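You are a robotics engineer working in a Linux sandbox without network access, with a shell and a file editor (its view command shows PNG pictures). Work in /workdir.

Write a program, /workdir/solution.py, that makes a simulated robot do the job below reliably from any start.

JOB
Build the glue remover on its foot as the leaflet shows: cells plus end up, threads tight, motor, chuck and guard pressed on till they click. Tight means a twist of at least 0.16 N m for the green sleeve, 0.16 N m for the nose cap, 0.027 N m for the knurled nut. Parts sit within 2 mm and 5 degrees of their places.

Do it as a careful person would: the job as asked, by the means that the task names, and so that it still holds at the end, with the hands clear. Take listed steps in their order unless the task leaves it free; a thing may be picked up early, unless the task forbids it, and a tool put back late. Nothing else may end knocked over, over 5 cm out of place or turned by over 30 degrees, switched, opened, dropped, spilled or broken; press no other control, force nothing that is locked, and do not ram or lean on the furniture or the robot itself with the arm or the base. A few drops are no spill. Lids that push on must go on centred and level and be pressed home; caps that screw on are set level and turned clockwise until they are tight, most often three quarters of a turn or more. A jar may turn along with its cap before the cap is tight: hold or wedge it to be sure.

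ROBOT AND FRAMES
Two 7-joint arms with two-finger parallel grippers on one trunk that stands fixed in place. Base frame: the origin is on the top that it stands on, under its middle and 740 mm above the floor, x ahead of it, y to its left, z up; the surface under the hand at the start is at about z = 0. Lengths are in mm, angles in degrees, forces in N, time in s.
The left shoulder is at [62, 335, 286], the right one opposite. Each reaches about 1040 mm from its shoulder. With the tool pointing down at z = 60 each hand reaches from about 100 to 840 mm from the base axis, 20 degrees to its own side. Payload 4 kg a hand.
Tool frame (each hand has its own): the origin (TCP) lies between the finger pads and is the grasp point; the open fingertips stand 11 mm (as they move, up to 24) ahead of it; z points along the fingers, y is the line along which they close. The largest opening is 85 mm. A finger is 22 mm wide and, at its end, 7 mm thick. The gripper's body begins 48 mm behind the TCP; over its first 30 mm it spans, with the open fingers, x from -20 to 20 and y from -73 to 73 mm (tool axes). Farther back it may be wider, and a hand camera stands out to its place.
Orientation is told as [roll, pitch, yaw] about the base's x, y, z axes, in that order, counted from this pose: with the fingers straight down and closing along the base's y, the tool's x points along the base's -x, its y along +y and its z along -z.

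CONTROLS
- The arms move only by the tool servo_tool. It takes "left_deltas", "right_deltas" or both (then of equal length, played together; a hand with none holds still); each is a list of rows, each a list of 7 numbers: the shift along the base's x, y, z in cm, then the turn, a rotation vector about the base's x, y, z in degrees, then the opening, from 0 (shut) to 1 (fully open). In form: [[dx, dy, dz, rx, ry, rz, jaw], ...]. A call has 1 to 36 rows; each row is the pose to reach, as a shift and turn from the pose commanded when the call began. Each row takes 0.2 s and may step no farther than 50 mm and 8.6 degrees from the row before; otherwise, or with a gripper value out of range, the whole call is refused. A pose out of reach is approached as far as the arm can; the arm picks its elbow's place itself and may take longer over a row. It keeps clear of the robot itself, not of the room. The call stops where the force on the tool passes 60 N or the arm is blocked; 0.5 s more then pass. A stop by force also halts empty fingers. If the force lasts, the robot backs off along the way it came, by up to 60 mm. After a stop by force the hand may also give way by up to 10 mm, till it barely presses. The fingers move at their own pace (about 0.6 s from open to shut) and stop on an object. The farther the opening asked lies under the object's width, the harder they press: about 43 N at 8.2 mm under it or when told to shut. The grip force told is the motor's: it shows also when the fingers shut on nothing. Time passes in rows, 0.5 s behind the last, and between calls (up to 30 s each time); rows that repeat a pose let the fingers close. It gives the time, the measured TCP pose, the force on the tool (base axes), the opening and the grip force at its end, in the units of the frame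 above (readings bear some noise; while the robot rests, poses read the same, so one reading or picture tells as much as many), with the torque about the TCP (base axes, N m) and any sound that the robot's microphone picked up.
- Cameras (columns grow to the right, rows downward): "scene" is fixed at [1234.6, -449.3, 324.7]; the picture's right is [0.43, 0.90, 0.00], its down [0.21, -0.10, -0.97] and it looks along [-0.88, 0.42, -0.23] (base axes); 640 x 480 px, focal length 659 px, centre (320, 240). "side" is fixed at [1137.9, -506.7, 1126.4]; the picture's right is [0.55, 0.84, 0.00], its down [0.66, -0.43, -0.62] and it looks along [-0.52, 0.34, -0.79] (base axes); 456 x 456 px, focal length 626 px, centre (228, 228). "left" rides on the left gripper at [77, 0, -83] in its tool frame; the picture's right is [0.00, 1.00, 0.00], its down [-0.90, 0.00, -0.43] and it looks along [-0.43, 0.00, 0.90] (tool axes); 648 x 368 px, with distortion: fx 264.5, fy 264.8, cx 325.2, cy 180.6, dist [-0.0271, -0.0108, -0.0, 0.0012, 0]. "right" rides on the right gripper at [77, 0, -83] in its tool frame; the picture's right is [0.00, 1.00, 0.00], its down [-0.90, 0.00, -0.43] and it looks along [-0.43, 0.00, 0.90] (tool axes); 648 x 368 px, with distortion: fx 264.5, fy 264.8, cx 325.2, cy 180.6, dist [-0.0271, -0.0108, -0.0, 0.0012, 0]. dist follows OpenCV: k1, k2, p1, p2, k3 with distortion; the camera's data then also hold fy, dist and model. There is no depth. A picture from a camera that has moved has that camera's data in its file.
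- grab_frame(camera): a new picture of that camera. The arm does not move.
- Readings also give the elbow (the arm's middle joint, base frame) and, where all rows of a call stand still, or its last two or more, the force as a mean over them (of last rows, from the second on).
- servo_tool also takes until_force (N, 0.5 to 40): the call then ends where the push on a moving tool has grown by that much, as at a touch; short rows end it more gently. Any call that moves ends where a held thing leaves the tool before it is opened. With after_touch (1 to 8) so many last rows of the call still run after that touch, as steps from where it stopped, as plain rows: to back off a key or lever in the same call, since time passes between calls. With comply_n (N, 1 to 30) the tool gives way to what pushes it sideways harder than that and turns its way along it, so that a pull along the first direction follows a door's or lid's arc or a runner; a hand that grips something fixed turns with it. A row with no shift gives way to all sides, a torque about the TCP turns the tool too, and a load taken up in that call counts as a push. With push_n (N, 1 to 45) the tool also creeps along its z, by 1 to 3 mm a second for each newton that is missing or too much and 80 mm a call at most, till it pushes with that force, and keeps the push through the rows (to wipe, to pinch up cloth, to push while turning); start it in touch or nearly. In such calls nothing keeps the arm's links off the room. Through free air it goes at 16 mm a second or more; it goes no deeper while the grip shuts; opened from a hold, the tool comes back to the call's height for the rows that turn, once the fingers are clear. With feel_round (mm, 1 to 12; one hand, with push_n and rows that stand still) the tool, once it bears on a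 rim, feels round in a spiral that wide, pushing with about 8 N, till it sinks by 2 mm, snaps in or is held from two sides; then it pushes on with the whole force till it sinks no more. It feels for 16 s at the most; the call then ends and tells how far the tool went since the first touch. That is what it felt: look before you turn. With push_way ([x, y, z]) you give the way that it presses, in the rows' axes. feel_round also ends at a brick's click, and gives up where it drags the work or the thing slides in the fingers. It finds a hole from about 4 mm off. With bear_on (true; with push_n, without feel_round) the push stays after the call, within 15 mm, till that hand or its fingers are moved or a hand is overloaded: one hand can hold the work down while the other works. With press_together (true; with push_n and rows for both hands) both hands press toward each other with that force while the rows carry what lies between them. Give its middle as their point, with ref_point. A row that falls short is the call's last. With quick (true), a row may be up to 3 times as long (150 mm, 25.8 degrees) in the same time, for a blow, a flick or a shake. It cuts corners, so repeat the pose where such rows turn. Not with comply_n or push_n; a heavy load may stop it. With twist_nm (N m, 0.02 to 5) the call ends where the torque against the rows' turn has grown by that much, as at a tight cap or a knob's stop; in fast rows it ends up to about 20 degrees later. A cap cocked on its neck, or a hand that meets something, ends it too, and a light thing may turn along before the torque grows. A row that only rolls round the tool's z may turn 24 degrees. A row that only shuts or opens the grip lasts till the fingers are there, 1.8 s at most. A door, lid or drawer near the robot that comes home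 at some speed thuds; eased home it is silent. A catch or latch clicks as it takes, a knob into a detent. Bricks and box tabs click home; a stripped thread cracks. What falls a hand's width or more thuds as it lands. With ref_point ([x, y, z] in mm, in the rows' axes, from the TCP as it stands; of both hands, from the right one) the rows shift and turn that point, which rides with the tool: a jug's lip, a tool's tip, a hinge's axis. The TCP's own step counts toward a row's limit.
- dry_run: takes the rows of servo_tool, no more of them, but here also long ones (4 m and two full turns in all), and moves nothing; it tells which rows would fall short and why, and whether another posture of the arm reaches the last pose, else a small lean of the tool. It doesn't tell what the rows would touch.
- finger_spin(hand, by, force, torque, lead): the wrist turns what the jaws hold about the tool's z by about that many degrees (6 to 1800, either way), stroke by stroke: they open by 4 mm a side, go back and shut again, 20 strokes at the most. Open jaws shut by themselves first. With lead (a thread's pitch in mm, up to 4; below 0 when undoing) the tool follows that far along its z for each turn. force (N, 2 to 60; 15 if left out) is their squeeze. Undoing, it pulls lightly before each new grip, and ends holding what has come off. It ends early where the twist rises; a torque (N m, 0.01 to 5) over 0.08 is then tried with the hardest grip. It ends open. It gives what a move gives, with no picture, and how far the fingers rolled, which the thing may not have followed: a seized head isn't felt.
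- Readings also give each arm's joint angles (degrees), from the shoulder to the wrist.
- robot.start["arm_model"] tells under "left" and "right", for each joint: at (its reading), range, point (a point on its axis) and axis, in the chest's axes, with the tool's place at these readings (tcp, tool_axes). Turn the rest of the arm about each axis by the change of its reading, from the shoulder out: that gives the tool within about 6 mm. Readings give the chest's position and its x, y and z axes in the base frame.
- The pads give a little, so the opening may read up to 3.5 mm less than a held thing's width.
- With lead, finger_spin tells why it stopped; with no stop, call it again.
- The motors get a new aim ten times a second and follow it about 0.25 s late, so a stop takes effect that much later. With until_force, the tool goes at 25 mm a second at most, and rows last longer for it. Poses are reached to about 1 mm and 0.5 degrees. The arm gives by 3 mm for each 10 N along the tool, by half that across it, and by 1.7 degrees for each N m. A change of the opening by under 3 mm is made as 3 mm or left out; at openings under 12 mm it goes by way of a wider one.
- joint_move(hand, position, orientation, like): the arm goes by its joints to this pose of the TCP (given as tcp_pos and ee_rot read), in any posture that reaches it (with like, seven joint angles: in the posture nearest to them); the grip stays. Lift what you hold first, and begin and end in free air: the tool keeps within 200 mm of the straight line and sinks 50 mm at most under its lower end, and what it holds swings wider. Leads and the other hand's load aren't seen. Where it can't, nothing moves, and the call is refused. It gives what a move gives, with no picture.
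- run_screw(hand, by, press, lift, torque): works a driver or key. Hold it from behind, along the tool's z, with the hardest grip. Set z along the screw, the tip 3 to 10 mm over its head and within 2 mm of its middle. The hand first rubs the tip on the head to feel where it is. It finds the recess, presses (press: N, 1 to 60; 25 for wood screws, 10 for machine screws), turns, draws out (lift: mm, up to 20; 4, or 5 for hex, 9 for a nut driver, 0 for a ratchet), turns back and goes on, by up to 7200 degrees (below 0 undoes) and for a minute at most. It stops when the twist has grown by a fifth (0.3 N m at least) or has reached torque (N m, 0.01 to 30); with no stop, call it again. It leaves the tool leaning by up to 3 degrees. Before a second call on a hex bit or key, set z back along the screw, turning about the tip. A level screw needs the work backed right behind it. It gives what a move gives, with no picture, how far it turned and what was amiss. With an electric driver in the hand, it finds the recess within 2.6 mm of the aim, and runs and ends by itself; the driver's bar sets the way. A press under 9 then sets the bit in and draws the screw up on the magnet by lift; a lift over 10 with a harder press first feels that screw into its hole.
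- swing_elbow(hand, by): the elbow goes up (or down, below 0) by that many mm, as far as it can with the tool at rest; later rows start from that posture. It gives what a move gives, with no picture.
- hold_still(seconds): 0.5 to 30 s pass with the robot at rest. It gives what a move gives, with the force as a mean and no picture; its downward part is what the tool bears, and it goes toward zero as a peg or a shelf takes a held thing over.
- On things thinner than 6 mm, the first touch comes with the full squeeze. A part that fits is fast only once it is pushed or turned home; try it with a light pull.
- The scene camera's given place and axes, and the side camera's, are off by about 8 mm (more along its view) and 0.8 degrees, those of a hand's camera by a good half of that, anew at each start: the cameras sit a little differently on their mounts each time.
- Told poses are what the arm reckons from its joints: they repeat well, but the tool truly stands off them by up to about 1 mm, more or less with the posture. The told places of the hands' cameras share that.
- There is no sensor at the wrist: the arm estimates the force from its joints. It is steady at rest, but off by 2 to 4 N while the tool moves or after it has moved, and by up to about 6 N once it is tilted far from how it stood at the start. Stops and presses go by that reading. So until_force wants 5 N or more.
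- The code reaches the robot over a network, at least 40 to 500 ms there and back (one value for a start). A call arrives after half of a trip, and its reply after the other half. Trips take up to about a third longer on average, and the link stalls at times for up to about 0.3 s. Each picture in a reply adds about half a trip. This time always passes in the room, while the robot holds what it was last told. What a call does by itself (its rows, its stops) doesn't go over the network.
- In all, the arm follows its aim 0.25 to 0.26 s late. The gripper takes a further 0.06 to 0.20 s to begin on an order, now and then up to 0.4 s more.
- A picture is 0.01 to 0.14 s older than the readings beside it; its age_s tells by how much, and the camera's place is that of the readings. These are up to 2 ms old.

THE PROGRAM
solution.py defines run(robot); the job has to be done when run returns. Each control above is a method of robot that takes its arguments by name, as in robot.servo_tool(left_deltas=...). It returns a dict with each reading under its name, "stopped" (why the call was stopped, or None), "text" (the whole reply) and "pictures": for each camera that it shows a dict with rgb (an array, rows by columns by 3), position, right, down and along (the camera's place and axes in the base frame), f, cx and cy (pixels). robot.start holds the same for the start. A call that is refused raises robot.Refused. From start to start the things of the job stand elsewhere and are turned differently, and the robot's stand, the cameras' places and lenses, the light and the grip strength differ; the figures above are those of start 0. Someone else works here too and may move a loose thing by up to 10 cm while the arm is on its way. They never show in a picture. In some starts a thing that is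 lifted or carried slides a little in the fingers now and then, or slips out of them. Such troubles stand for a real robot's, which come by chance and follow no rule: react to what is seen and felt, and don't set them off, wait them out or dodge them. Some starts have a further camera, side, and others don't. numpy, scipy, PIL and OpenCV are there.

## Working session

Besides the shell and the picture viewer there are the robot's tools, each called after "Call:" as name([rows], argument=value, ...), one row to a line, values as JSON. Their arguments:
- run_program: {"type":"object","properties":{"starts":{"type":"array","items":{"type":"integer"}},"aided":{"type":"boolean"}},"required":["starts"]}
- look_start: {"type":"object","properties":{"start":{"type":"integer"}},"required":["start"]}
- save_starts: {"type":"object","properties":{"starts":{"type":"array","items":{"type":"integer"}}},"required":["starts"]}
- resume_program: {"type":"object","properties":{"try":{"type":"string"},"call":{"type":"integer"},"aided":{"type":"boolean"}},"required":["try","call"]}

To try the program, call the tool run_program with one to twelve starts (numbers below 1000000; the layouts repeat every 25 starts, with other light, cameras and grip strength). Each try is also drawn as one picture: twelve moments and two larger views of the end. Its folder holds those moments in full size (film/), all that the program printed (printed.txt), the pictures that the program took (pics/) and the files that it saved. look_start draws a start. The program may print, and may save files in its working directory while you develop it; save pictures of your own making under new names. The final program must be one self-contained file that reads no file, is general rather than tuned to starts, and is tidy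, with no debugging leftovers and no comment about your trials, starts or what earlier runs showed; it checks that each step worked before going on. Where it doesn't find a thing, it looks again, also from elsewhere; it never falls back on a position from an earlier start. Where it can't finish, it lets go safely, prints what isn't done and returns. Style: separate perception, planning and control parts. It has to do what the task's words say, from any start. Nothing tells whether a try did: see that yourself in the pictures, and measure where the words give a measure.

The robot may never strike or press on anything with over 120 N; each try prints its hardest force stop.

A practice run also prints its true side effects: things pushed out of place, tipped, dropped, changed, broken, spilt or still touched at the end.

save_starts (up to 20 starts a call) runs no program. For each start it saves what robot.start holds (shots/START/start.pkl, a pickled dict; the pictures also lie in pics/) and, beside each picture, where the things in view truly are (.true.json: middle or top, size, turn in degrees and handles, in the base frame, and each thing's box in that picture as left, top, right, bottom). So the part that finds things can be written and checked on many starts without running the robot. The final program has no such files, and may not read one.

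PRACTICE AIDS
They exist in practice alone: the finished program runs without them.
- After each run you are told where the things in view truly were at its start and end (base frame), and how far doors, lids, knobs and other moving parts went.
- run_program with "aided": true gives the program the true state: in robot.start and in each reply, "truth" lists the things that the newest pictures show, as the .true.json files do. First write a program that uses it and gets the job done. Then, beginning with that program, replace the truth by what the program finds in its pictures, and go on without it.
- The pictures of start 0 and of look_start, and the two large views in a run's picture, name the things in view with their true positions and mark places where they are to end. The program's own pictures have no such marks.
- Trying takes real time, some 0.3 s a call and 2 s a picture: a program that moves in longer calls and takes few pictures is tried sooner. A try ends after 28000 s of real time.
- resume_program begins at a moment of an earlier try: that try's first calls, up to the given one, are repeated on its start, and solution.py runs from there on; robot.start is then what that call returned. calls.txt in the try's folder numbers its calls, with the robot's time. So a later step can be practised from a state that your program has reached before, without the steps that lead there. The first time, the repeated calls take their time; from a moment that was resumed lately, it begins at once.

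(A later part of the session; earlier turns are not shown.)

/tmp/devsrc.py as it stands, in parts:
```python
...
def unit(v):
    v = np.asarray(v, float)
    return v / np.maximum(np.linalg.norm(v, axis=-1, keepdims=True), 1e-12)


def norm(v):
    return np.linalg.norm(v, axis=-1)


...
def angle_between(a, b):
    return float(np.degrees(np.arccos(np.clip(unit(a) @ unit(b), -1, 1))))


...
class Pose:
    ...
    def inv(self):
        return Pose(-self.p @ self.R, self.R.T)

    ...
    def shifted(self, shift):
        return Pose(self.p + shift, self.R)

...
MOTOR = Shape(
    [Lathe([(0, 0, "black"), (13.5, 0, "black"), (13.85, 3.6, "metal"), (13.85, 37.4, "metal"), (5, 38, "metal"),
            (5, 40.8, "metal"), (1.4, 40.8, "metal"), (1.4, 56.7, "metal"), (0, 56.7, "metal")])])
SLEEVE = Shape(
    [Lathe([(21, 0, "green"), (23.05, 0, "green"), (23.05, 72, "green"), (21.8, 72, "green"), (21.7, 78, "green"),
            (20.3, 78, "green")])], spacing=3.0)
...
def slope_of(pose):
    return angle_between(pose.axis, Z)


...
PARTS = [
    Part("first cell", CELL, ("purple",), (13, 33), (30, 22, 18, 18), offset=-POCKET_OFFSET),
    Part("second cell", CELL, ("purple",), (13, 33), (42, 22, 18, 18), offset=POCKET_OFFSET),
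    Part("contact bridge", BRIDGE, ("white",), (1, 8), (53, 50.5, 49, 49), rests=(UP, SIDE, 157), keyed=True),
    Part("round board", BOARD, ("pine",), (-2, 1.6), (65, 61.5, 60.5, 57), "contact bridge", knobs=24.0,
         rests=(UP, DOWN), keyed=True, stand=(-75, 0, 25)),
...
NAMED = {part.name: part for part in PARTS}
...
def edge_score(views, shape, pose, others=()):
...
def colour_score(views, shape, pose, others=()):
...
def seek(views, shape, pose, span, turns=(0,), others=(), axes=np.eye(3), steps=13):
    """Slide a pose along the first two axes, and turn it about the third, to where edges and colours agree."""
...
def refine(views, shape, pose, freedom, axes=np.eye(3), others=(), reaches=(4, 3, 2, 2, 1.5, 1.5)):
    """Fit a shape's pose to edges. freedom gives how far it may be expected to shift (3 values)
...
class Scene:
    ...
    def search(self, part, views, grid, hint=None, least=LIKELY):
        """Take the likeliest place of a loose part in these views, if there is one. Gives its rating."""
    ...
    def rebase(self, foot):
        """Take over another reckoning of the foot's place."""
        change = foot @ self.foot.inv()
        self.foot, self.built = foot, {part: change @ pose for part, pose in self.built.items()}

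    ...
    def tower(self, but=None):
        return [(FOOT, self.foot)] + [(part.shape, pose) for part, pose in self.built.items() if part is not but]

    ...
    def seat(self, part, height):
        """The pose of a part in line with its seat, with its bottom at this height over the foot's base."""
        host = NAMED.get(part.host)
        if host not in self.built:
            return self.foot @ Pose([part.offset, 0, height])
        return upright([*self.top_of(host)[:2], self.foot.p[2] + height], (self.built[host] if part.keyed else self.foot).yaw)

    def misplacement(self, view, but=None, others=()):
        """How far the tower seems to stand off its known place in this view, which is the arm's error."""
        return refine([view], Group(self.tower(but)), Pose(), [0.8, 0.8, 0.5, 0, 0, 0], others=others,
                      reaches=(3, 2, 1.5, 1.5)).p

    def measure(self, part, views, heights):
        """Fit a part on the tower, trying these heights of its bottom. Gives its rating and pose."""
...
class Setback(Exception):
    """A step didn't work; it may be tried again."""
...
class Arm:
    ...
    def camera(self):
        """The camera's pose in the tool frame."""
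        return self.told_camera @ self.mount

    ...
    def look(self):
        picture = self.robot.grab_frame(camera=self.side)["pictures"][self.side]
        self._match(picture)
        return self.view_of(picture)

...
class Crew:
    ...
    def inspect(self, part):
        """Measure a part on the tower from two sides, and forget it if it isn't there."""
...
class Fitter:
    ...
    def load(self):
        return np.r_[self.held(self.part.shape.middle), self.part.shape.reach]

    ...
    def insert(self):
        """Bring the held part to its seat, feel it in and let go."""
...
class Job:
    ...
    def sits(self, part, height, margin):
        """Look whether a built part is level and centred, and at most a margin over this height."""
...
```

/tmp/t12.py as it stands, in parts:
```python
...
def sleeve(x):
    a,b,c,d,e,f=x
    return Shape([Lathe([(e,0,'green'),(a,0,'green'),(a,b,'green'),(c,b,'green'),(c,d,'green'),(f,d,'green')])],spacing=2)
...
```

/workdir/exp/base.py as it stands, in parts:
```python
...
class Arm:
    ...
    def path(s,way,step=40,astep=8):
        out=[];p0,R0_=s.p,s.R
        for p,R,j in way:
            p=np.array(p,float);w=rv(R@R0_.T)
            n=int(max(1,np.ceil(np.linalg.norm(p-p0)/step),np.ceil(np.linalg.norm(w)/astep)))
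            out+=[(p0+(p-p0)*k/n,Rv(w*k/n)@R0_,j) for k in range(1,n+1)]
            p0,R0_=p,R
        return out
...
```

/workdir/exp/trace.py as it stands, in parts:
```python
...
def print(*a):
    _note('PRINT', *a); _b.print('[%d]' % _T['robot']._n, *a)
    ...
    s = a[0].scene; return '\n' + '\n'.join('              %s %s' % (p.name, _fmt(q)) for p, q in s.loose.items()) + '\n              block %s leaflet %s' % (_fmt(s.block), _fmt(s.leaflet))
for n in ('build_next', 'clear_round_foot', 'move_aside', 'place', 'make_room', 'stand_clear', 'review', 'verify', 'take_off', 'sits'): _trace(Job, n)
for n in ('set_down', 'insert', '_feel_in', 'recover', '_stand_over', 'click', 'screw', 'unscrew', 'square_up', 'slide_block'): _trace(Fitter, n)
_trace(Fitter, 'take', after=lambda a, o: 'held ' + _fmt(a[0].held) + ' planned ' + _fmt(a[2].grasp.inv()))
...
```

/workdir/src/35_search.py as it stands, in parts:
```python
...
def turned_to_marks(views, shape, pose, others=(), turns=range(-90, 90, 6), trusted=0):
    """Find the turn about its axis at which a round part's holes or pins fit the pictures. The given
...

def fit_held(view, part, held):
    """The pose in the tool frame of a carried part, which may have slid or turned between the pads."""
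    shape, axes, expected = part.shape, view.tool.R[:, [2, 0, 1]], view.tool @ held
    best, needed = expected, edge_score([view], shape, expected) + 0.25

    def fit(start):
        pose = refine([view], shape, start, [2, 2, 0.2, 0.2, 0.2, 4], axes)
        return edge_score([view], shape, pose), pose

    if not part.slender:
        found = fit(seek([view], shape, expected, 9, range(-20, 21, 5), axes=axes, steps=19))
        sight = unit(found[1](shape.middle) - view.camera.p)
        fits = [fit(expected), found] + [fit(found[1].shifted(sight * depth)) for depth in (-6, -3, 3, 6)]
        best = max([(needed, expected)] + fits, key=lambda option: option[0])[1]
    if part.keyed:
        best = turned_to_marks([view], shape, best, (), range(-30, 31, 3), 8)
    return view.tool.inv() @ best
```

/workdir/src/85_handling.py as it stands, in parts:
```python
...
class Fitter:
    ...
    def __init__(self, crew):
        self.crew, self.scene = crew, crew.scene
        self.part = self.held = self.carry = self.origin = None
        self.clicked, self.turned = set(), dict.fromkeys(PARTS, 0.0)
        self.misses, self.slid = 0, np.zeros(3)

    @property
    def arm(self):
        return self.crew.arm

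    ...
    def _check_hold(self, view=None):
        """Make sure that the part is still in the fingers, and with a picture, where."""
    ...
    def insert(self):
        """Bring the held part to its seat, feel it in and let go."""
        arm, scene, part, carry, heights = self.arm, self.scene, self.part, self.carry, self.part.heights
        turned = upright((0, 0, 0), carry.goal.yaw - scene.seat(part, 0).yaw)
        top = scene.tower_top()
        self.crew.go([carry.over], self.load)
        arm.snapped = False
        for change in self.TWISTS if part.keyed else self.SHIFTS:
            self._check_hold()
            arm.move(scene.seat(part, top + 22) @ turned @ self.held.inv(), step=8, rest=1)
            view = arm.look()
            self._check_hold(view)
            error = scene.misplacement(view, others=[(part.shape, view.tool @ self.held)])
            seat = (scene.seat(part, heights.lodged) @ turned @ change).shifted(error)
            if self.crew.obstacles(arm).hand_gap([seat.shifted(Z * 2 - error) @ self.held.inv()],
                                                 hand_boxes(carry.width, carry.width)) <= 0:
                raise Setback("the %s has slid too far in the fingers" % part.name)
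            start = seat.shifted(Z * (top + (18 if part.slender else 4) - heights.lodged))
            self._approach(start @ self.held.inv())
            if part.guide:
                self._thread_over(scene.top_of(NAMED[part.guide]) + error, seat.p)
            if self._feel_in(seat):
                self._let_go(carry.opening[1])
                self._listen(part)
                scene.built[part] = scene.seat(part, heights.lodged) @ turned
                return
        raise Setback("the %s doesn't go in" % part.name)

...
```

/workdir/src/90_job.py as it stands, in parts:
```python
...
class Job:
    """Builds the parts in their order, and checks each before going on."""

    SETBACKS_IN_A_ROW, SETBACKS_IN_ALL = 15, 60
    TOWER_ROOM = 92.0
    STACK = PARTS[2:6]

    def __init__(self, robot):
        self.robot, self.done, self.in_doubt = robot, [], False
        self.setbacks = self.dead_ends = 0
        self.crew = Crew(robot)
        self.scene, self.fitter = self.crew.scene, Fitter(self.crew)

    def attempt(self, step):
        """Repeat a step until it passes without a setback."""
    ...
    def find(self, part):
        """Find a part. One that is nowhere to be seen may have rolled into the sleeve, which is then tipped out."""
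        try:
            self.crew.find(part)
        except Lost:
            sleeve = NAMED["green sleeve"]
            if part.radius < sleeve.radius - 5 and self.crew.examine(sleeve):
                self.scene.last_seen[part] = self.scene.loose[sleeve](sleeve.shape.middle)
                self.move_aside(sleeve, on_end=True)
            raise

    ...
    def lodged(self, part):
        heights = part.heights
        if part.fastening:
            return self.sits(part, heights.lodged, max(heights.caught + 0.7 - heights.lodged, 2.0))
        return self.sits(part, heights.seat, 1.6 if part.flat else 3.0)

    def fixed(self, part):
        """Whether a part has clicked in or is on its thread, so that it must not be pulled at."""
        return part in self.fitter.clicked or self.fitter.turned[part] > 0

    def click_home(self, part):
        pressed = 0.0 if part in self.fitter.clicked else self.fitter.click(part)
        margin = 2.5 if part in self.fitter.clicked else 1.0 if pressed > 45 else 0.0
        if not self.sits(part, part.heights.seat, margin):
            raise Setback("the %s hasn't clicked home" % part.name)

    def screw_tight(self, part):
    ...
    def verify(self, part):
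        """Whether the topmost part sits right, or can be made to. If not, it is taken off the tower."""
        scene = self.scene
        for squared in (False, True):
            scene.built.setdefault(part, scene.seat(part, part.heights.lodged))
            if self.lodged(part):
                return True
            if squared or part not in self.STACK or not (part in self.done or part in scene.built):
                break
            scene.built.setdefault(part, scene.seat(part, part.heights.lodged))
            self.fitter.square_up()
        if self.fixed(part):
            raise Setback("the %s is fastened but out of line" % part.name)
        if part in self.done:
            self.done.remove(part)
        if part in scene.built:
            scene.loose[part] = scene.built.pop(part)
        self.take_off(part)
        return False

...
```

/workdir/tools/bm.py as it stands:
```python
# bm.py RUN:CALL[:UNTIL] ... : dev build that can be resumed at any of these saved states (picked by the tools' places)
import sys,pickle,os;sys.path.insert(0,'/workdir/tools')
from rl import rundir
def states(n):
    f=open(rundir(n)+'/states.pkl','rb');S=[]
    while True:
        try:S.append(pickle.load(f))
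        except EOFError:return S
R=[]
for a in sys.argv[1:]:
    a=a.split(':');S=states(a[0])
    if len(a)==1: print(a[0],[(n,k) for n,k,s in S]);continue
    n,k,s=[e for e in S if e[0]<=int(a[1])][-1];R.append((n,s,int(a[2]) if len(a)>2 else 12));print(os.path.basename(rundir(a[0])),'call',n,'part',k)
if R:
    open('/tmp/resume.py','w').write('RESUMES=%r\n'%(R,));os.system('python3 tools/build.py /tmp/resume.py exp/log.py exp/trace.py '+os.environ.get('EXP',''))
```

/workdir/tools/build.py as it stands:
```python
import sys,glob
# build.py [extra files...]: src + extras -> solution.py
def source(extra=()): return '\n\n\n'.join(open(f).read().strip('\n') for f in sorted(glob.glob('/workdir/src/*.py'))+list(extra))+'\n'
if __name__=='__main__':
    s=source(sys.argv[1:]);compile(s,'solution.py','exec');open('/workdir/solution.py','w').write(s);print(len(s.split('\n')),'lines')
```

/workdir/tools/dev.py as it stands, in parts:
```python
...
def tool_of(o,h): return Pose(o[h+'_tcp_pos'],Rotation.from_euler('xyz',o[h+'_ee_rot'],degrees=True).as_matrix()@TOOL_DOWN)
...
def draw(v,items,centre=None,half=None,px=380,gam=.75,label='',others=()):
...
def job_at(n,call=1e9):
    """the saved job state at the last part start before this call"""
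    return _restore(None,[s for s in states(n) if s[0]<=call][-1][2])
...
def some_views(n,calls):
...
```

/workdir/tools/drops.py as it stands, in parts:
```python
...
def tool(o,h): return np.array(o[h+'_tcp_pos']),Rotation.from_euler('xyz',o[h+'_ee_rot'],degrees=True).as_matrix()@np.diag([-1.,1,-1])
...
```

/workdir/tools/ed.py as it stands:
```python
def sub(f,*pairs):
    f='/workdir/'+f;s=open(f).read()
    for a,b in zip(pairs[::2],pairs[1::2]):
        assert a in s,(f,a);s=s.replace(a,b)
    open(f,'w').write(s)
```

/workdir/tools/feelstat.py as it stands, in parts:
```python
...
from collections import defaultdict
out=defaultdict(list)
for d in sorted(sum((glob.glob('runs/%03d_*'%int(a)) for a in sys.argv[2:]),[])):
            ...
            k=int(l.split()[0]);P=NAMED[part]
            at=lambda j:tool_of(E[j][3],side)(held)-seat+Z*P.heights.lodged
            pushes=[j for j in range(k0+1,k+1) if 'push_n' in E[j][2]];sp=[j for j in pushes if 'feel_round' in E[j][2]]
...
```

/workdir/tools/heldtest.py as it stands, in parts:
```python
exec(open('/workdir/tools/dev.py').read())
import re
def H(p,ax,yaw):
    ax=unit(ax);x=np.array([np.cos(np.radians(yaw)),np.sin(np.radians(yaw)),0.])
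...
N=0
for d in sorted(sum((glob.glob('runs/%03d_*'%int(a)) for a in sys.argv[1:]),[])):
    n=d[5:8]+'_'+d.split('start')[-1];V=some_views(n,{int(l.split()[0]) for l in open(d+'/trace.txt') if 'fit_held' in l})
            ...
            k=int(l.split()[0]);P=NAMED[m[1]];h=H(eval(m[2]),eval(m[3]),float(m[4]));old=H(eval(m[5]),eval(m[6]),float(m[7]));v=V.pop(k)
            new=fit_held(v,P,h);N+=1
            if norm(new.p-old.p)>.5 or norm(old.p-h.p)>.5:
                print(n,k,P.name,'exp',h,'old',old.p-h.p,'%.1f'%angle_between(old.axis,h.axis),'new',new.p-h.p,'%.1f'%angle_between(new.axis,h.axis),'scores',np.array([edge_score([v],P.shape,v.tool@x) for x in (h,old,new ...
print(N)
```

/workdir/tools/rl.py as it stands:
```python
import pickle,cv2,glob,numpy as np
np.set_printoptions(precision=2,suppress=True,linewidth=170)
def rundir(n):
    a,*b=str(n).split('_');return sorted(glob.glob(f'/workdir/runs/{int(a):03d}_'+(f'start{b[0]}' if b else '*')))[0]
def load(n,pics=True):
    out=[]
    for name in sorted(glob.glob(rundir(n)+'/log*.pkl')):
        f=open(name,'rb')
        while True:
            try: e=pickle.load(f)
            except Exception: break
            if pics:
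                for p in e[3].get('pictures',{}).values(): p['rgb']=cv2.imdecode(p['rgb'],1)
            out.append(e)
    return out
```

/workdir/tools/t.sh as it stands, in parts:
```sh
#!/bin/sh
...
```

```bash
cd /workdir && cat > /tmp/e.py <<'EOF'
import sys; sys.path.insert(0,'/workdir/tools')
from ed import sub
s=open('src/35_search.py').read()
i=s.index('def fit_held')
s=s[:i]+'''def fit_held(view, part, held):
    """The pose in the tool frame of a carried part, which may have slid or turned between the pads."""
    shape, expected, closing = part.shape, view.tool @ held, view.tool.R[:, 1]
    fits = [(edge_score([view], shape, expected) + 0.2, expected)]
    if not part.slender:
        sight = unit(expected(shape.middle) - view.camera.p)
        axes = np.array([np.cross(closing, sight), 0.05 * closing, closing]).T
        for start in [expected] + [seek([view], shape, expected.shifted(sight * depth), 9, range(-20, 21, 5), axes=axes, steps=19)
                                   for depth in (-6, -3, 0, 3, 6, 9, 12)]:
            pose = refine([view], shape, start, [2, 0.2, 2, 0.2, 4, 0.2], view.tool.R)
            slide = norm(pose(shape.middle) - expected(shape.middle))
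            fits.append((edge_score([view], shape, pose) - 0.008 * slide, pose))
    best = max(fits, key=lambda fit: fit[0])[1]
    if part.keyed:
        best = turned_to_marks([view], shape, best, (), range(-30, 31, 3), 8)
    return view.tool.inv() @ best
'''
open('src/35_search.py','w').write(s)
s=open('tools/heldtest.py').read()
s=s.replace("new=fit_held(v,P,h);N+=1","t0=time.time();new=fit_held(v,P,h);N+=1;T+=time.time()-t0").replace("N=0","N=T=0;ims=[]").replace("print(N)","print(N,T/N);import pickle;pickle.dump(ims,open('/tmp/ims%s.pkl'%sys.argv[1],'wb'))")
s=s.replace("flush=True)","flush=True);ims.append(draw(v,[(P.shape,v.tool@new)],px=260,label='%s %d'%(n[4:],k)))")
open('tools/heldtest.py','w').write(s)
EOF
python3 /tmp/e.py
export OMP_NUM_THREADS=1; python3 tools/heldtest.py 59 50 > /tmp/h1.txt 2>&1 & python3 tools/heldtest.py 55 53 > /tmp/h2.txt 2>&1; wait; cat /tmp/h1.txt /tmp/h2.txt
```

```text
050_100 249 motor exp (-26.7, -0.1, 24.6) old [0. 0. 0.] 0.0 new [-1.97 -0.15  0.87] 1.3 scores [0.36 0.36 0.59]
050_100 259 motor exp (-26.7, -0.1, 24.6) old [0. 0. 0.] 0.0 new [-2.15 -0.17  1.  ] 1.1 scores [0.35 0.35 0.59]
050_100 433 brass chuck exp (4.6, 0.0, 22.0) old [ 0.7 -0.1  0.3] 1.9 new [ 0.73 -0.06  0.24] 1.9 scores [0.33 0.57 0.57]
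050_102 382 green sleeve exp (-27.9, 0.2, 26.3) old [-1.1  0.  -2.3] 4.0 new [-0.94  0.02 -2.59] 4.1 scores [0.42 0.7  0.7 ]
050_104 441 green sleeve exp (-18.4, 0.1, 27.1) old [0. 0. 0.] 0.0 new [ 0.32  0.03 -2.  ] 0.3 scores [0.52 0.52 0.74]
050_106 620 rod guard exp (-47.4, 0.2, 51.7) old [0. 0. 0.] 0.0 new [-0.26 -0.79  3.18] 1.0 scores [0.39 0.39 0.62]
050_107 197 round board exp (7.7, -0.0, 19.3) old [-1.9  0.   0.7] 0.5 new [-1.2  -0.32 -0.3 ] 0.7 scores [0.3  0.64 0.63]
050_107 331 motor cup exp (-4.2, 0.1, 26.6) old [-0.7 -0.1 -0.3] 0.0 new [-0. -0. -0.] 0.0 scores [0.56 0.64 0.56]
050_107 514 nose cap exp (-9.5, -0.0, 23.5) old [-1.3 -0.1 -3.1] 0.5 new [-2.24 -0.07 -2.15] 5.1 scores [0.22 0.61 0.62]
050_108 231 motor exp (-28.0, -0.1, 31.3) old [  0.8   0.1 -10.3] 6.0 new [-3.21  0.59 -3.56] 5.2 scores [0.17 0.46 0.64]
050_108 244 motor exp (-27.2, -0.0, 21.0) old [-3.   0.4  6. ] 1.6 new [-3.11  0.38  5.9 ] 1.1 scores [0.29 0.65 0.63]
050_110 139 contact bridge exp (-0.5, 0.4, 22.9) old [0. 0. 0.] 0.0 new [ 0.49 -0.11  1.06] 0.8 scores [0.42 0.42 0.65]
050_110 153 contact bridge exp (-0.5, 0.4, 22.9) old [0. 0. 0.] 0.0 new [ 0.26 -0.07  1.3 ] 1.2 scores [0.43 0.43 0.65]
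050_110 677 brass chuck exp (-13.2, -0.4, 20.4) old [0. 0. 0.] 0.0 new [0.28 0.54 0.58] 5.8 scores [0.2  0.2  0.44]
059_136 43 motor exp (0.5, -28.4, 10.2) old [ 0.5 -0.2  3.2] 0.1 new [-0.2  -0.23  3.99] 0.1 scores [0.3  0.74 0.75]
059_136 339 green sleeve exp (-32.5, -0.3, 35.4) old [-4.5  0.  -4.6] 3.9 new [-9.1  -0.38  2.67] 4.7 scores [0.14 0.41 0.6 ]
059_136 353 green sleeve exp (-37.0, -0.3, 30.8) old [-1.6  0.2  2.3] 0.4 new [-1.6   0.22  2.3 ] 0.3 scores [0.35 0.66 0.66]
059_145 386 brass chuck exp (-13.6, -0.6, 20.6) old [ 2.3  0.2 -4.7] 3.8 new [-2.65  0.47  0.08] 2.3 scores [0.11 0.42 0.45]
366 1.1185604333877563
053_116 146 round board exp (6.5, -0.2, 19.7) old [-0.3 -0.3  0.3] 0.0 new [-0.25 -0.34  0.25] 0.0 scores [0.6 0.6 0.6]
053_116 324 green sleeve exp (-33.8, -0.7, 36.6) old [0. 0. 0.] 0.0 new [ 0.84  0.14 -2.55] 0.3 scores [0.44 0.44 0.73]
053_116 450 brass chuck exp (-11.8, -0.3, 20.7) old [-0.3 -0.1 -1.6] 0.4 new [-0.27 -0.14 -1.6 ] 0.3 scores [0.24 0.51 0.51]
053_122 469 nose cap exp (0.9, 0.1, 23.0) old [-2.8  0.4 -2.6] 5.8 new [-0.49  0.04 -5.6 ] 0.7 scores [0.07 0.48 0.55]
055_125 86 first cell exp (1.1, -0.2, 41.6) old [1.3 0.1 2.6] 0.2 new [0.89 0.16 3.33] 0.3 scores [0.2  0.65 0.65]
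055_125 444 brass chuck exp (5.0, -0.2, 21.7) old [1.  0.  0.8] 1.5 new [ 1.32 -0.37  0.43] 0.6 scores [0.22 0.55 0.56]
055_133 444 brass chuck exp (-13.0, 0.3, 20.1) old [ 0.8  0.1 -5. ] 1.0 new [-2.56 -0.2   0.74] 2.3 scores [0.14 0.44 0.5 ]
055_134 346 motor exp (-22.9, 0.5, 34.2) old [0. 0. 0.] 0.0 new [-4.46 -0.1   2.77] 2.5 scores [0.42 0.42 0.67]
359 1.1155187725024636
```

```bash
cd /workdir && cat > /tmp/t.py <<'EOF'
exec(open('/workdir/tools/dev.py').read())
import re
for l in open('/tmp/h1.txt').readlines()+open('/tmp/h2.txt').readlines():
    m=re.match(r'(\S+) (\d+) ([a-z ]+) exp \(([^)]*)\) old \[([^]]*)\] \S+ new \[([^]]*)\] (\S+)',l)
    if not m: continue
    n,k,P=m[1],int(m[2]),NAMED[m[3]];e=np.array(eval(m[4]));old,new=(e+np.array(m[j].split(),float) for j in(5,6))
    E={x[0]:x for x in load(n,False)};lines=open(rundir(n)+'/trace.txt').read().split('\n');out='no insertion'
    for x in lines:
        if not x.strip() or not x.split()[0].isdigit() or int(x.split()[0])<k: continue
        if 'fit_held' in x and int(x.split()[0])>k or '< set_down' in x or '> take' in x: break
        if s:=re.search(r'> _feel_in\(\(([^)]*)\)',x): seat=np.array(eval(s[1]));k0=int(x.split()[0])
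        if '< _feel_in' in x:
            j=max(j for j in range(k0,int(x.split()[0])+1) if 'push_n' in E[j][2]);h='left' if 'left_deltas' in E[j][2] else 'right';T=tool_of(E[j][3],h)
            out='%s off seat: exp %s old %s new %s'%(x.split('->')[1][:6],*(np.round(T(p)-seat,1) for p in (e,old,new)));break
    print(n,k,P.name,out)
EOF
python3 /tmp/t.py; python3 - <<'EOF'
import pickle,cv2,numpy as np
ims=pickle.load(open('/tmp/ims59.pkl','rb'))+pickle.load(open('/tmp/ims55.pkl','rb'))
ims=[ims[i] for i in (0,4,5,6,8,9,11,13,15,17,19,21,23,24,25)]
cv2.imwrite('/workdir/v/a.png',np.vstack([np.hstack(ims[i:i+5]) for i in range(0,15,5)]))
EOF
```

```text
050_100 249 motor  False off seat: exp [-1.8  1.9  3.6] old [-1.8  1.9  3.6] new [-2.2  2.1  1.5]
050_100 259 motor  True  off seat: exp [ 0.1 -1.   3. ] old [ 0.1 -1.   3. ] new [-0.4 -0.6  0.7]
050_100 433 brass chuck no insertion
050_102 382 green sleeve  True  off seat: exp [ 3.  -0.3 -0.8] old [ 0.5 -0.3 -1.1] new [ 0.3 -0.3 -0.8]
050_104 441 green sleeve  True  off seat: exp [ 2.7 -0.3  1. ] old [ 2.7 -0.3  1. ] new [ 1.2 -0.4  2.4]
050_106 620 rod guard  True  off seat: exp [0.2 0.4 1. ] old [0.2 0.4 1. ] new [-0.6  2.9 -1. ]
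050_107 197 round board no insertion
050_107 331 motor cup  True  off seat: exp [-0.6 -0.6  0.8] old [-0.  -1.2  0.9] new [-0.6 -0.6  0.8]
050_107 514 nose cap  True  off seat: exp [ 0.9 -1.5 -2.2] old [-0.1  0.5  0.4] new [-0.4  1.  -0.8]
050_108 231 motor  False off seat: exp [-0.9  7.2 -0.1] old [ 3.7 -1.2  3.9] new [ 1.8  3.6 -2. ]
050_108 244 motor  True  off seat: exp [ 2.4 -3.6  4.5] old [ 0.4  0.7 -0.2] new [ 0.4  0.6 -0.3]
050_110 139 contact bridge  False off seat: exp [ 1.6 -1.2  2.7] old [ 1.6 -1.2  2.7] new [ 2.  -0.9  1.6]
050_110 153 contact bridge  False off seat: exp [ 1.6 -0.6  5.3] old [ 1.6 -0.6  5.3] new [ 1.8 -0.3  4. ]
050_110 677 brass chuck  True  off seat: exp [-0.3  0.7  0.5] old [-0.3  0.7  0.5] new [0.3 0.1 0.8]
059_136 43 motor no insertion
059_136 339 green sleeve  False off seat: exp [-3.2  5.6  6.6] old [-0.1  0.1  5.9] new [-1.8  2.4 -2.2]
059_136 353 green sleeve  False off seat: exp [ 1.1 -0.3  6.5] old [0.8 0.5 3.8] new [0.9 0.5 3.8]
059_145 386 brass chuck  True  off seat: exp [6.2 3.9 0.1] old [1.6 3.7 2.7] new [ 6.1  3.4 -2.5]
053_116 146 round board no insertion
053_116 324 green sleeve  True  off seat: exp [ 1.9  0.6 -0.8] old [ 1.9  0.6 -0.8] new [0.2 0.4 1.3]
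053_116 450 brass chuck  True  off seat: exp [-1.6  0.8  1.6] old [-0.9 -0.7  1.3] new [-0.9 -0.7  1.4]
053_122 469 nose cap  True  off seat: exp [ 3.1  0.2 -1.7] old [-0.  -0.2  0.6] new [1.9 0.2 3.9]
055_125 86 first cell  True  off seat: exp [0.2 1.4 4.6] old [0.9 2.4 2. ] new [0.8 2.  1.3]
055_125 444 brass chuck no insertion
055_133 444 brass chuck  True  off seat: exp [-3.6  7.5  0.5] old [-1.   3.2  1.2] new [-4.1  8.1 -2.1]
055_134 346 motor  True  off seat: exp [ 0.9 -0.3  2.7] old [ 0.9 -0.3  2.7] new [ 0.8 -0.2 -2.6]
```

View /workdir/v/a.png

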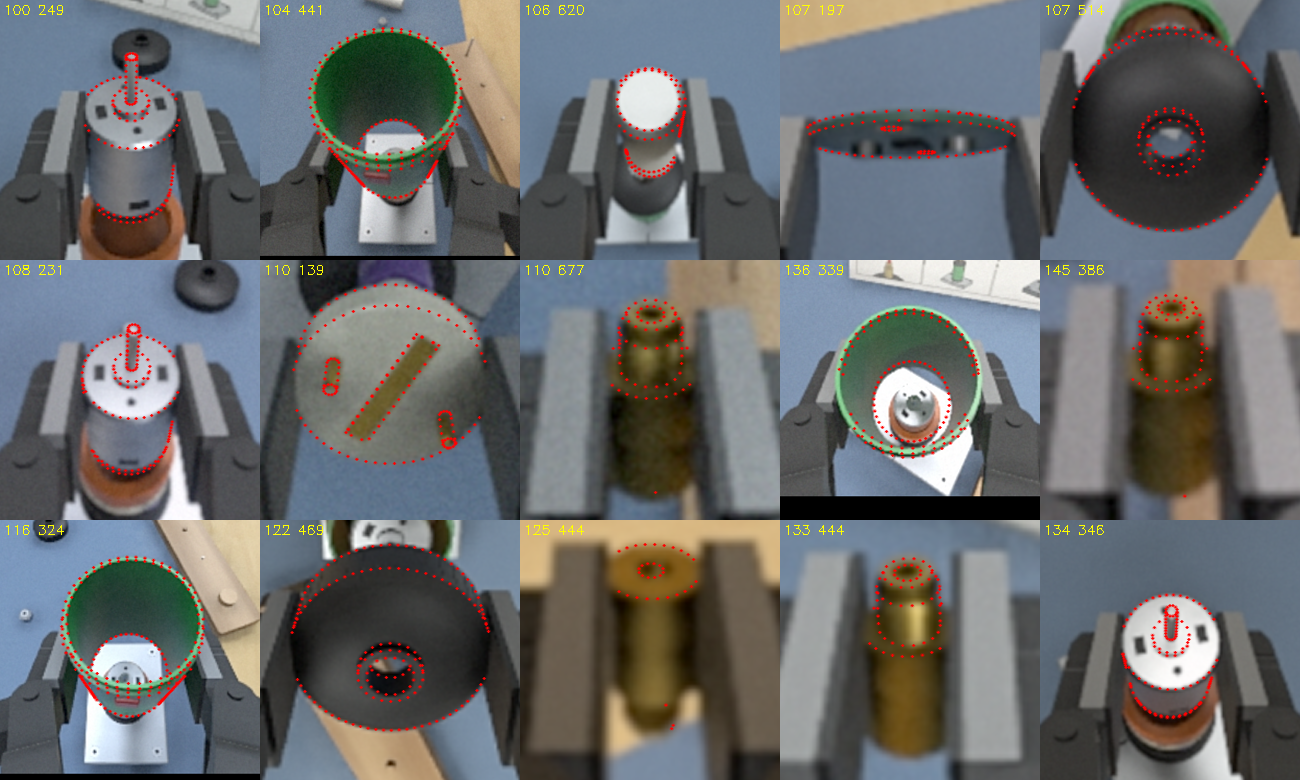

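```bash
cd /workdir && cat > /tmp/e.py <<'EOF'
import sys; sys.path.insert(0,'/workdir/tools')
from ed import sub
sub('src/85_handling.py',
'''        self.misses, self.slid = 0, np.zeros(3)
''','''        self.misses, self.regrips, self.slid = 0, 0, np.zeros(3)
''',
'''            view = arm.look()
            self._check_hold(view)
            error = scene''','''            view, gripped = arm.look(), self.held
            self._check_hold(view)
            if self.regrips < 2 and (norm(self.held.p - gripped.p) > 2.5 or angle_between(self.held.axis, gripped.axis) > 3.5):
                self.regrips += 1
                raise Setback("the %s has slid in the fingers and has to be taken anew" % part.name)
            error = scene''',
'''                scene.built[part] = scene.seat(part, heights.lodged) @ turned
''','''                scene.built[part], self.regrips = scene.seat(part, heights.lodged) @ turned, 0
''')
EOF
python3 /tmp/e.py
cat > /tmp/t.py <<'EOF'
exec(open('/workdir/tools/dev.py').read())
import re
M,S=NAMED['motor'],NAMED['green sleeve']
for d in sorted(sum((glob.glob('runs/%03d_*'%int(a)) for a in sys.argv[1:]),[])):
    n=d[5:8]+'_'+d.split('start')[-1];lines=open(d+'/trace.txt').read().split('\n');on=False;ks=[];done=False
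    for l in lines:
        if '> sits(green sleeve, 27' in l: on=True;ks=[]
        if on and '= look' in l: ks.append(int(l.split()[0]))
        if on and '< sits' in l:
            on=False
            if 'True' in l: done=True;break
    if not done: continue
    job=job_at(n,ks[0]);sc=job.scene;V=list(some_views(n,set(ks)).values())
    sc.rebase(job.crew.arms[V[0].side].foot);sc.loose.pop(S,None);sc.built[S]=sc.seat(S,27)
    for v in V: v.camera=v.camera.shifted(-sc.misplacement(v,M))
    s,p=sc.measure(M,V,[66,68.5,71]);q=sc.foot.inv()@p
    print(n,len(V),'%.2f'%s,q,'%.1f'%slope_of(p),'at known: edge %.2f colour %.2f'%(edge_score(V,MOTOR,sc.built[M],sc.tower(M)),colour_score(V,MOTOR,sc.built[M],sc.tower(M))),flush=True)
EOF
export OMP_NUM_THREADS=1; python3 /tmp/t.py 59 50 > /tmp/h3.txt 2>&1 & python3 /tmp/t.py 55 53 > /tmp/h4.txt 2>&1; wait; cat /tmp/h3.txt /tmp/h4.txt | sort -k3 -n | awk 'NR<14 || NR%6==0'
```

```text
059_136 2 0.01 (1.5, -0.8, 73.5) 1.9 at known: edge 0.08 colour 0.00
053_116 2 0.40 (-1.2, -0.1, 66.6) 0.8 at known: edge 0.25 colour 0.59
050_108 2 0.41 (0.2, 1.4, 67.0) 1.1 at known: edge 0.41 colour 0.78
050_104 2 0.44 (-0.8, 0.3, 66.6) 1.6 at known: edge 0.41 colour 0.79
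050_109 2 0.45 (-0.7, 1.3, 66.6) 0.7 at known: edge 0.48 colour 0.78
050_110 2 0.45 (0.3, -0.1, 66.5) 0.3 at known: edge 0.48 colour 0.80
053_119 2 0.45 (-0.4, -0.2, 66.5) 0.4 at known: edge 0.41 colour 0.81
055_129 2 0.45 (-0.6, 0.1, 66.5) 0.9 at known: edge 0.39 colour 0.75
059_139 2 0.45 (1.0, -0.6, 66.9) 0.4 at known: edge 0.47 colour 0.79
059_141 2 0.45 (-0.8, -0.9, 66.6) 1.0 at known: edge 0.40 colour 0.77
059_145 2 0.45 (0.6, 1.0, 66.7) 0.7 at known: edge 0.47 colour 0.78
050_106 2 0.46 (-0.9, -0.1, 66.8) 0.3 at known: edge 0.31 colour 0.78
050_107 2 0.46 (-0.7, -0.5, 66.2) 0.8 at known: edge 0.51 colour 0.76
059_146 2 0.46 (0.5, 1.2, 66.4) 0.7 at known: edge 0.49 colour 0.74
059_137 2 0.47 (0.2, 0.4, 66.7) 0.7 at known: edge 0.42 colour 0.81
055_127 2 0.48 (0.4, 0.7, 66.4) 0.6 at known: edge 0.50 colour 0.79
053_120 2 0.49 (-0.0, -0.1, 66.7) 0.3 at known: edge 0.44 colour 0.75
059_143 2 0.49 (-0.3, -0.5, 66.8) 0.6 at known: edge 0.50 colour 0.78
```

```bash
cd /workdir && export OMP_NUM_THREADS=1; sed -i 's/at=lambda j:tool_of(E\[j\]\[3\],side)(held)/at=lambda j:tool_of(E[j][3],side).shifted(DR(n,side))(held)/' tools/feelstat.py && sed -i 's/^out=defaultdict(list)/out=defaultdict(list);_d={}\ndef DR(n,side):\n    if n not in _d: _d[n]=job_at(n).crew.arms\n    return _d[n][side].drift/' tools/feelstat.py && python3 tools/feelstat.py xxx 53 55 | cut -c1-150; echo; python3 tools/feelstat.py chuck 59 | cut -c1-150
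```

```text
first cell      n 24 fails 0 spiral 4 | at touch mean [0.  0.1] sd [0.5 0.4] | pushed [0.2 0.2] | after spiral [-0.2  0.4] sd [0.6 1.2]
second cell     n 24 fails 0 spiral 5 | at touch mean [0.1 0. ] sd [0.5 0.3] | pushed [0.2 0.1] | after spiral [ 0.  -0.1] sd [1.  0.6]
contact bridge  n 24 fails 0 spiral 4 | at touch mean [ 0.2 -0. ] sd [0.3 0.3] | pushed [0.5 0.1] | after spiral [-0.4 -0.2] sd [0.9 0.5]
round board     n 24 fails 0 spiral 1 | at touch mean [0.2 0. ] sd [0.3 0.3] | pushed [0.4 0.2] | after spiral [-3.1 -1. ] sd [0. 0.]
motor cup       n 25 fails 0 spiral 1 | at touch mean [0.2 0.1] sd [0.3 0.3] | pushed [0.4 0.2] | after spiral [4.3 0.6] sd [0. 0.]
motor           n 24 fails 1 spiral 3 | at touch mean [0.1 0.1] sd [0.4 0.4] | pushed [0.2 0.2] | after spiral [1.  0.4] sd [0.8 1.1]
green sleeve    n 23 fails 0 spiral 1 | at touch mean [0.4 0.2] sd [0.8 0.6] | pushed [0.3 0.2] | after spiral [-1.6 -1.1] sd [0. 0.]
nose cap        n 24 fails 1 spiral 2 | at touch mean [0.  0.1] sd [0.6 0.4] | pushed [0.  0.1] | after spiral [0. 0.] sd [0. 0.]
brass chuck     n 23 fails 0 spiral 9 | at touch mean [ 0.1 -0. ] sd [0.4 0.4] | pushed [0.2 0.1] | after spiral [-0.3 -0.2] sd [1.3 1.7]
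steel rod       n 23 fails 1 spiral 2 | at touch mean [0.5 0.2] sd [0.5 0.3] | pushed [0.9 0.4] | after spiral [25.  14.3] sd [0. 0.]
knurled nut     n 24 fails 4 spiral 11 | at touch mean [0.4 0.2] sd [0.3 0.3] | pushed [0.7 0.3] | after spiral [1.3 0.4] sd [1.5 1.3]
rod guard       n 22 fails 2 spiral 11 | at touch mean [0.1 0.3] sd [0.4 0.3] | pushed [0.3 0.4] | after spiral [0.4 0. ] sd [0.8 0.8]

first cell      n 12 fails 0 spiral 0 | at touch mean [0.1 0.1] sd [0.2 0.3] | pushed [0.1 0.1] | after spiral  sd 
second cell     n 12 fails 0 spiral 1 | at touch mean [ 0. -0.] sd [0.2 0.4] | pushed [0.1 0. ] | after spiral [-0.3 -0.5] sd [0. 0.]
contact bridge  n 13 fails 0 spiral 0 | at touch mean [ 0.2 -0. ] sd [0.4 0.3] | pushed [0.4 0.1] | after spiral  sd 
round board     n 12 fails 0 spiral 0 | at touch mean [0.2 0.1] sd [0.2 0.4] | pushed [0.4 0.2] | after spiral  sd 
motor cup       n 12 fails 0 spiral 0 | at touch mean [ 0.2 -0. ] sd [0.2 0.3] | pushed [0.4 0.1] | after spiral  sd 
motor           n 12 fails 0 spiral 0 | at touch mean [0.2 0.2] sd [0.3 0.4] | pushed [0.5 0.3] | after spiral  sd 
green sleeve    n 14 fails 3 spiral 3 | at touch mean [-0. -0.] sd [0.7 0.5] | pushed [-0.1  0.1] | after spiral  sd 
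nose cap        n 12 fails 0 spiral 0 | at touch mean [-0.  -0.1] sd [0.3 0.2] | pushed [ 0.  -0.1] | after spiral  sd 
brass chuck     n 14 fails 0 spiral 2 | at touch mean [0. 0.] sd [0.4 0.3] | pushed [0.  0.2] | after spiral [0.5 1.5] sd [1.7 2.4]
    059_136 True 0 [  0.   -0.1 113.3] [  0.1   0.  113.3] [  0.1   0.  113.3] None right
    059_136 True 0 [ -0.   -0.1 113.4] [ -0.1  -0.1 113.4] [ -0.1  -0.1 113.4] [0.4 0.4] right
    059_137 True 0 [  0.   -0.1 115.6] [  0.1   0.1 115.4] [  0.1   0.1 115.4] None right
    059_138 True 0 [ -0.2  -0.4 116.1] [ -0.2  -0.4 115.8] [ -0.2  -0.4 115.8] None right
    059_139 True 0 [ -0.1   0.5 113.7] [ -0.1   0.5 113.6] [ -0.1   0.5 113.6] None right
    059_140 True 0 [  0.3  -0.4 115. ] [  0.4  -0.3 114.7] [  0.4  -0.3 114.7] None left
    059_141 True 1 [  0.1   0.3 124.1] [  0.    0.7 124. ] [ -1.2  -0.9 116. ] None right
    059_142 True 0 [ -1.    0.2 115.5] [ -0.9   0.6 114.9] [ -0.9   0.6 114.9] None right
    059_143 True 0 [  0.1   0.6 115. ] [  0.    0.7 114.9] [  0.    0.7 114.9] None right
    059_144 True 0 [  0.5  -0.4 114.4] [  0.4  -0.2 114.2] [  0.4  -0.2 114.2] None right
    059_145 True 1 [  0.3   0.1 127.5] [  0.5   0.1 127.3] [  2.2   3.9 117.7] None right
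    059_145 True 0 [  0.4  -0.1 115.7] [  0.6  -0.2 115.4] [  0.6  -0.2 115.4] [0.4 0.9] right
    059_146 True 0 [ -0.2   0.1 114.9] [ -0.2   0.2 114.7] [ -0.2   0.2 114.7] None right
    059_147 True 0 [ -0.1   0.4 113.6] [ -0.1   0.4 113.5] [ -0.1   0.4 113.5] None left
steel rod       n 12 fails 0 spiral 0 | at touch mean [0.2 0.1] sd [0.3 0.3] | pushed [0.5 0.3] | after spiral  sd 
knurled nut     n 12 fails 0 spiral 2 | at touch mean [0.1 0. ] sd [0.3 0.2] | pushed [0.3 0.2] | after spiral [-1.1  0.4] sd [0.3 0.1]
rod guard       n 11 fails 0 spiral 3 | at touch mean [0.3 0. ] sd [0.5 0.2] | pushed [ 0.5 -0. ] | after spiral [ 0.8 -0.3] sd [0.9 0.3]
```

```bash
cd /workdir && cat > /tmp/e.py <<'EOF'
import sys; sys.path.insert(0,'/workdir/tools')
from ed import sub
sub('src/90_job.py',
'''        if part.fastening:
            return self.sits(part, heights.lodged, max(heights.caught + 0.7 - heights.lodged, 2.0))
        return self.sits(part, heights.seat, 1.6 if part.flat else 3.0)
''','''        if part.fastening:
            return self.sits(part, heights.lodged, max(heights.caught + 0.7 - heights.lodged, 2.0)) \\
                and (part is not self.SLEEVE or self.stack_stands())
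        return self.sits(part, heights.seat, 1.6 if part.flat else 3.0)

    def stack_stands(self):
        """Look whether the top of the loose stack still shows in the sleeve."""
        top = self.STACK[-1]
        pose = self.scene.built.get(top)
        if pose is None or not self.crew.inspect(top):
            return False
        self.scene.built[top] = pose
        return True
''',
'''    STACK = PARTS[2:6]
''','''    STACK, SLEEVE = PARTS[2:6], NAMED["green sleeve"]
''',
'''            sleeve = NAMED["green sleeve"]
''','''            sleeve = self.SLEEVE
''',
'''        if self.fixed(part):
            raise Setback("the %s is fastened but out of line" % part.name)
''','''        if self.fixed(part) and (part in scene.built or part not in self.STACK):
            raise Setback("the %s is fastened but out of line" % part.name)
        self.fitter.clicked.discard(part)
''')
sub('exp/trace.py',"'take_off', 'sits')","'take_off', 'sits', 'stack_stands')","'square_up', 'slide_block')","'square_up', 'slide_block', '_draw_out')")
EOF
python3 /tmp/e.py; python3 tools/bm.py 059_136 | tail -22 | head -12; tools/t.sh 59_139 165 178 | cut -c1-200; tools/t.sh 59_143 255 270 | cut -c1-220; tools/t.sh 59_144 190 300 | grep -v "play(\|= search" | cut -c1-200 | head -50
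```

```text
059_136 [(68, 0), (88, 0), (127, 1), (166, 2), (197, 3), (232, 4), (261, 5), (317, 6), (375, 6), (398, 7), (441, 8), (506, 8), (629, 9), (659, 10), (706, 10), (717, 10), (726, 10), (735, 10), (744, 10), (753, 10), (762, 10), (771, 10), (780, 10), (789, 10), (798, 10), (807, 10), (816, 10), (825, 10)]
 165 438 = search(round board,[2],(614.6,-91.3,25.3)/ax[0.003,-0.002,1.0]/y-8.3,0.33) -> 1.00 (619.0,-92.2,25.3)/ax[-0.006,0.002,1.0]/y-8.8 
 165 438 = identify(round board,[2],(619.0,-92.2,25.3)/ax[-0.006,0.002,1.0]/y-8.8) -> (0.67,(619.0,-92.2,25.3)/ax[-0.007,0.004,1.0]/y-8.9,0.03) 
 168 447 = search(round board,[3],(619.0,-92.2,25.3)/ax[-0.007,0.004,1.0]/y-8.9,0.33) -> 0.96 (619.2,-92.2,25.3)/ax[0.003,0.005,1.0]/y-9.1 
 168 447 = identify(round board,[3],(619.2,-92.2,25.3)/ax[0.003,0.005,1.0]/y-9.1) -> (0.63,(619.2,-92.2,25.3)/ax[0.005,0.007,1.0]/y-9.1,0.07) 
 168 447 < examine -> True (619.2,-92.2,25.3)/ax[0.005,0.007,1.0]/y-9.1 [9.0s]
 168 447 = plan_toward_seat(round board,[2],0.60,False) True 
 168 447 > take(round board,Carry(1.89 right w39.0 open[53.0,53.0] grasp(0.0,0.0,20.4)/ax[0.0,0.0,-1.0]/y30.0 goal(499.1,-35.5,60.8)/up/y0.8 above[23,51,0,65,0,65,-2] over[34,37,0,82,0,61,-3]))
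 170 458 = play([3],53.00) tcp(618.7,-92.1,105.8) F[0.0,-1.0,-0.4] w53.3 
 171 460 = play([8],uf=9) tcp(619.0,-92.4,67.5) F[0.1,0.2,-0.3] w53.3 
 173 463 = play([8],uf=7) tcp(619.4,-92.1,45.4) F[-0.5,-0.4,1.0] w53.3 
 174 466 = play([3],0) tcp(621.6,-89.0,51.9) F[-1.4,1.6,8.4] w0.0 
 175 468 = play([3],53.00) tcp(621.8,-89.1,51.9) F[-0.3,-0.1,-0.4] w52.7 
 175 468 PRINT Setback: the fingers shut to 0.0 mm on the round board
 175 468 > recover()
 176 469 = play([3]) tcp(620.5,-92.5,81.7) F[-0.6,0.5,0.4] w52.7 
 176 469 ===== round board
 176 469 > review()
 176 469 > verify(contact bridge)
 176 469 > sits(contact bridge,49,1.60)
 177 471 = play([3],85.00) tcp(620.2,-92.5,80.9) F[-0.6,0.4,0.1] w85.2 
 256 614 = measure(motor cup,[2],[58.6,61.1]) -> (0.66,(315.1,150.3,59.5)/ax[0.002,-0.001,1.0]/y-93.4) 
 256 614 < inspect -> True (-0.1,0.1,59.1)/ax[0.001,0.002,1.0]/y-3.5 
 256 614 < sits -> True 
 256 614 ===== motor
 261 626 = search(motor,[2],(425.1,-55.0,14.1)/ax[0.074,0.997,0.0]/y88.4,0.33) -> 0.53 (424.8,-55.7,14.1)/ax[0.078,0.997,0.0]/y89.0 
 261 626 = identify(motor,[2],(424.8,-55.7,14.1)/ax[0.078,0.997,0.0]/y89.0) -> (0.53,(424.8,-55.7,14.1)/ax[0.078,0.997,0.0]/y87.7,0.22) [3.2s]
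 261 626 < examine -> True (424.8,-55.7,14.1)/ax[0.078,0.997,0.0]/y87.7 [5.2s]
 261 626 = plan_toward_seat(motor,[2],0.60,True) True [1.8s]
 261 626 > take(motor,Carry(3.70 right w27.7 open[41.7,41.7] grasp(-17.8,0.0,37.5)/ax[0.914,-0.0,-0.407]/y-0.0 goal(315.1,150.3,67.3)/up/y120.1 above[49,50,0,76,15,75,30] over[1,63,-45,103,-47,38,134]))
 266 648 = play([3],41.70) tcp(427.9,-18.4,91.6) F[1.0,-0.3,5.2] w41.6 
 267 650 = play([8],uf=9) tcp(427.5,-18.1,53.5) F[1.0,1.6,3.3] w41.6 
 268 650 PRINT Setback: the motor is no longer where it was
 268 650 > recover()
 269 652 = play([3]) tcp(427.5,-18.0,89.6) F[2.7,-0.4,0.0] w41.6 
 269 652 ===== motor
 269 652 > review()
 269 652 > verify(motor cup)
 269 652 > sits(motor cup,58.60,1.60)
 270 654 = play([3],85.00) tcp(427.6,-18.0,88.7) F[2.7,-0.5,-0.1] w85.3 
 190 434 = identify(round board,[2],(510.8,-234.5,25.3)/ax[0.009,-0.002,1.0]/y31.1) -> (0.77,(510.8,-234.5,25.3)/ax[0.011,-0.002,1.0]/y31.1,0.05) 
 192 441 = identify(round board,[3],(510.9,-234.4,25.3)/ax[0.016,-0.003,1.0]/y31.1) -> (0.74,(510.9,-234.4,25.3)/ax[0.022,-0.001,1.0]/y31.1,0.04) 
 194 448 = identify(round board,[4],(510.8,-234.4,25.3)/ax[0.005,0.0,1.0]/y31.0) -> (0.76,(510.8,-234.4,25.3)/ax[0.006,0.001,1.0]/y31.0,0.05) 
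 194 448 < examine -> True (510.8,-234.4,25.3)/ax[0.006,0.001,1.0]/y31.0 [11.7s]
 194 448 = plan_toward_seat(round board,[2],0.60,False) True 
 194 448 > take(round board,Carry(1.81 right w39.0 open[53.0,53.0] grasp(0.0,0.0,20.4)/ax[0.0,0.0,-1.0]/y30.0 goal(500.3,-33.9,60.8)/up/y-0.1 above[12,34,0,100,0,46,49] over[34,37,0,81,0,61,-4]))
 201 464 = fit_gripped(round board,(510.8,-234.2,25.3)/ax[-0.001,0.005,1.0]/y31.0,[2]) -> (-0.2,0.2,20.8)/ax[-0.002,0.003,-1.0]/y29.6 
 203 467 < take held (-0.2,0.2,20.8)/ax[-0.002,0.003,-1.0]/y29.6 planned (0.0,0.0,20.4)/ax[0.0,0.0,-1.0]/y30.0 
 203 467 > insert()
 206 473 = fit_held(round board,(-0.2,0.2,20.8)/ax[-0.002,0.003,-1.0]/y29.6) -> (-0.4,0.5,20.8)/ax[-0.002,0.003,-1.0]/y48.1 
 207 474 PRINT Setback: the hand was stopped on its way down: stopped in row 1 (right hand): the held thing left the tool; the commanded pose is now the measured one
 207 474 > recover()
 208 475 PRINT While putting a part away: the round board slipped out of the fingers
 208 475 ===== round board
 208 475 > review()
 208 475 > verify(round board)
 208 475 > sits(round board,57,1.60)
 214 486 = measure(round board,[2],[57.0,59.5,62.0]) -> (0.25,(500.1,-35.4,56.8)/ax[-0.016,-0.178,0.984]/y0.5) 
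 214 486 < inspect -> True (0.3,-1.1,56.5)/ax[-0.016,-0.179,0.984]/y0.6 [1.7s]
 214 486 < sits -> False [1.7s]
 214 486 > square_up()
 214 486 = plan_stand([2],46.34,[2],40) -> (1,[33.73,40.06,-0.02,84.45,0.02,55.49,-33.9]) 
 226 507 = plan_stand([2],46.34,[2],40) -> (1,[33.74,40.06,-0.02,84.44,0.01,55.5,56.1]) 
 241 531 > sits(round board,57,1.60)
 246 539 = measure(round board,[2],[57.0,59.5,62.0]) -> (0.19,(499.3,-34.3,56.2)/ax[-0.021,-0.077,0.997]/y-0.2) 
 248 545 = measure(round board,[3],[57.0,59.5,62.0,64.5,67.0]) -> (0.18,(499.0,-34.2,56.3)/ax[-0.031,-0.087,0.996]/y2.5) 
 250 550 = measure(round board,[4],[57.0,59.5,62.0,64.5,67.0]) -> (0.13,(500.2,-34.1,57.5)/ax[0.011,-0.036,0.999]/y1.0) 
 250 550 < inspect -> False [4.5s]
 250 550 < sits -> False [4.5s]
 250 550 > take_off(round board)
 250 550 < examine -> False None 
 257 564 = identify(round board,[2],(476.6,-158.6,0.3)/up/y38.6) -> (0.70,(476.6,-158.6,0.3)/up/y38.5,0.25) [1.9s]
 257 564 < examine -> True (476.6,-158.6,0.3)/up/y38.5 [5.8s]
 257 564 < verify -> False [15.1s]
 257 564 > verify(contact bridge)
 257 564 > sits(contact bridge,49,1.60)
 262 578 = measure(contact bridge,[2],[49.0,51.5]) -> (0.32,(500.3,-34.0,50.4)/ax[-0.003,-0.101,0.995]/y-0.5) 
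 262 578 < inspect -> True (0.5,0.4,50.1)/ax[-0.003,-0.101,0.995]/y-0.3 [1.5s]
 262 578 < sits -> False [1.5s]
 262 578 > square_up()
 262 578 = plan_stand([2],48.66,[2],40) -> (1,[33.73,39.88,-0.02,84.3,0.02,55.82,-33.9]) 
 274 596 = plan_stand([2],48.66,[2],40) -> (1,[33.74,39.88,-0.02,84.29,0.01,55.82,56.1]) 
 289 621 > sits(contact bridge,49,1.60)
 295 630 = measure(contact bridge,[2],[49.0,51.5]) -> (0.63,(500.2,-35.1,50.2)/ax[-0.001,-0.266,0.964]/y-0.4) 
 295 630 < inspect -> True (0.4,-0.7,49.8)/ax[-0.001,-0.266,0.964]/y-0.3 
 295 630 < sits -> False 
 295 630 > take_off(contact bridge)
```

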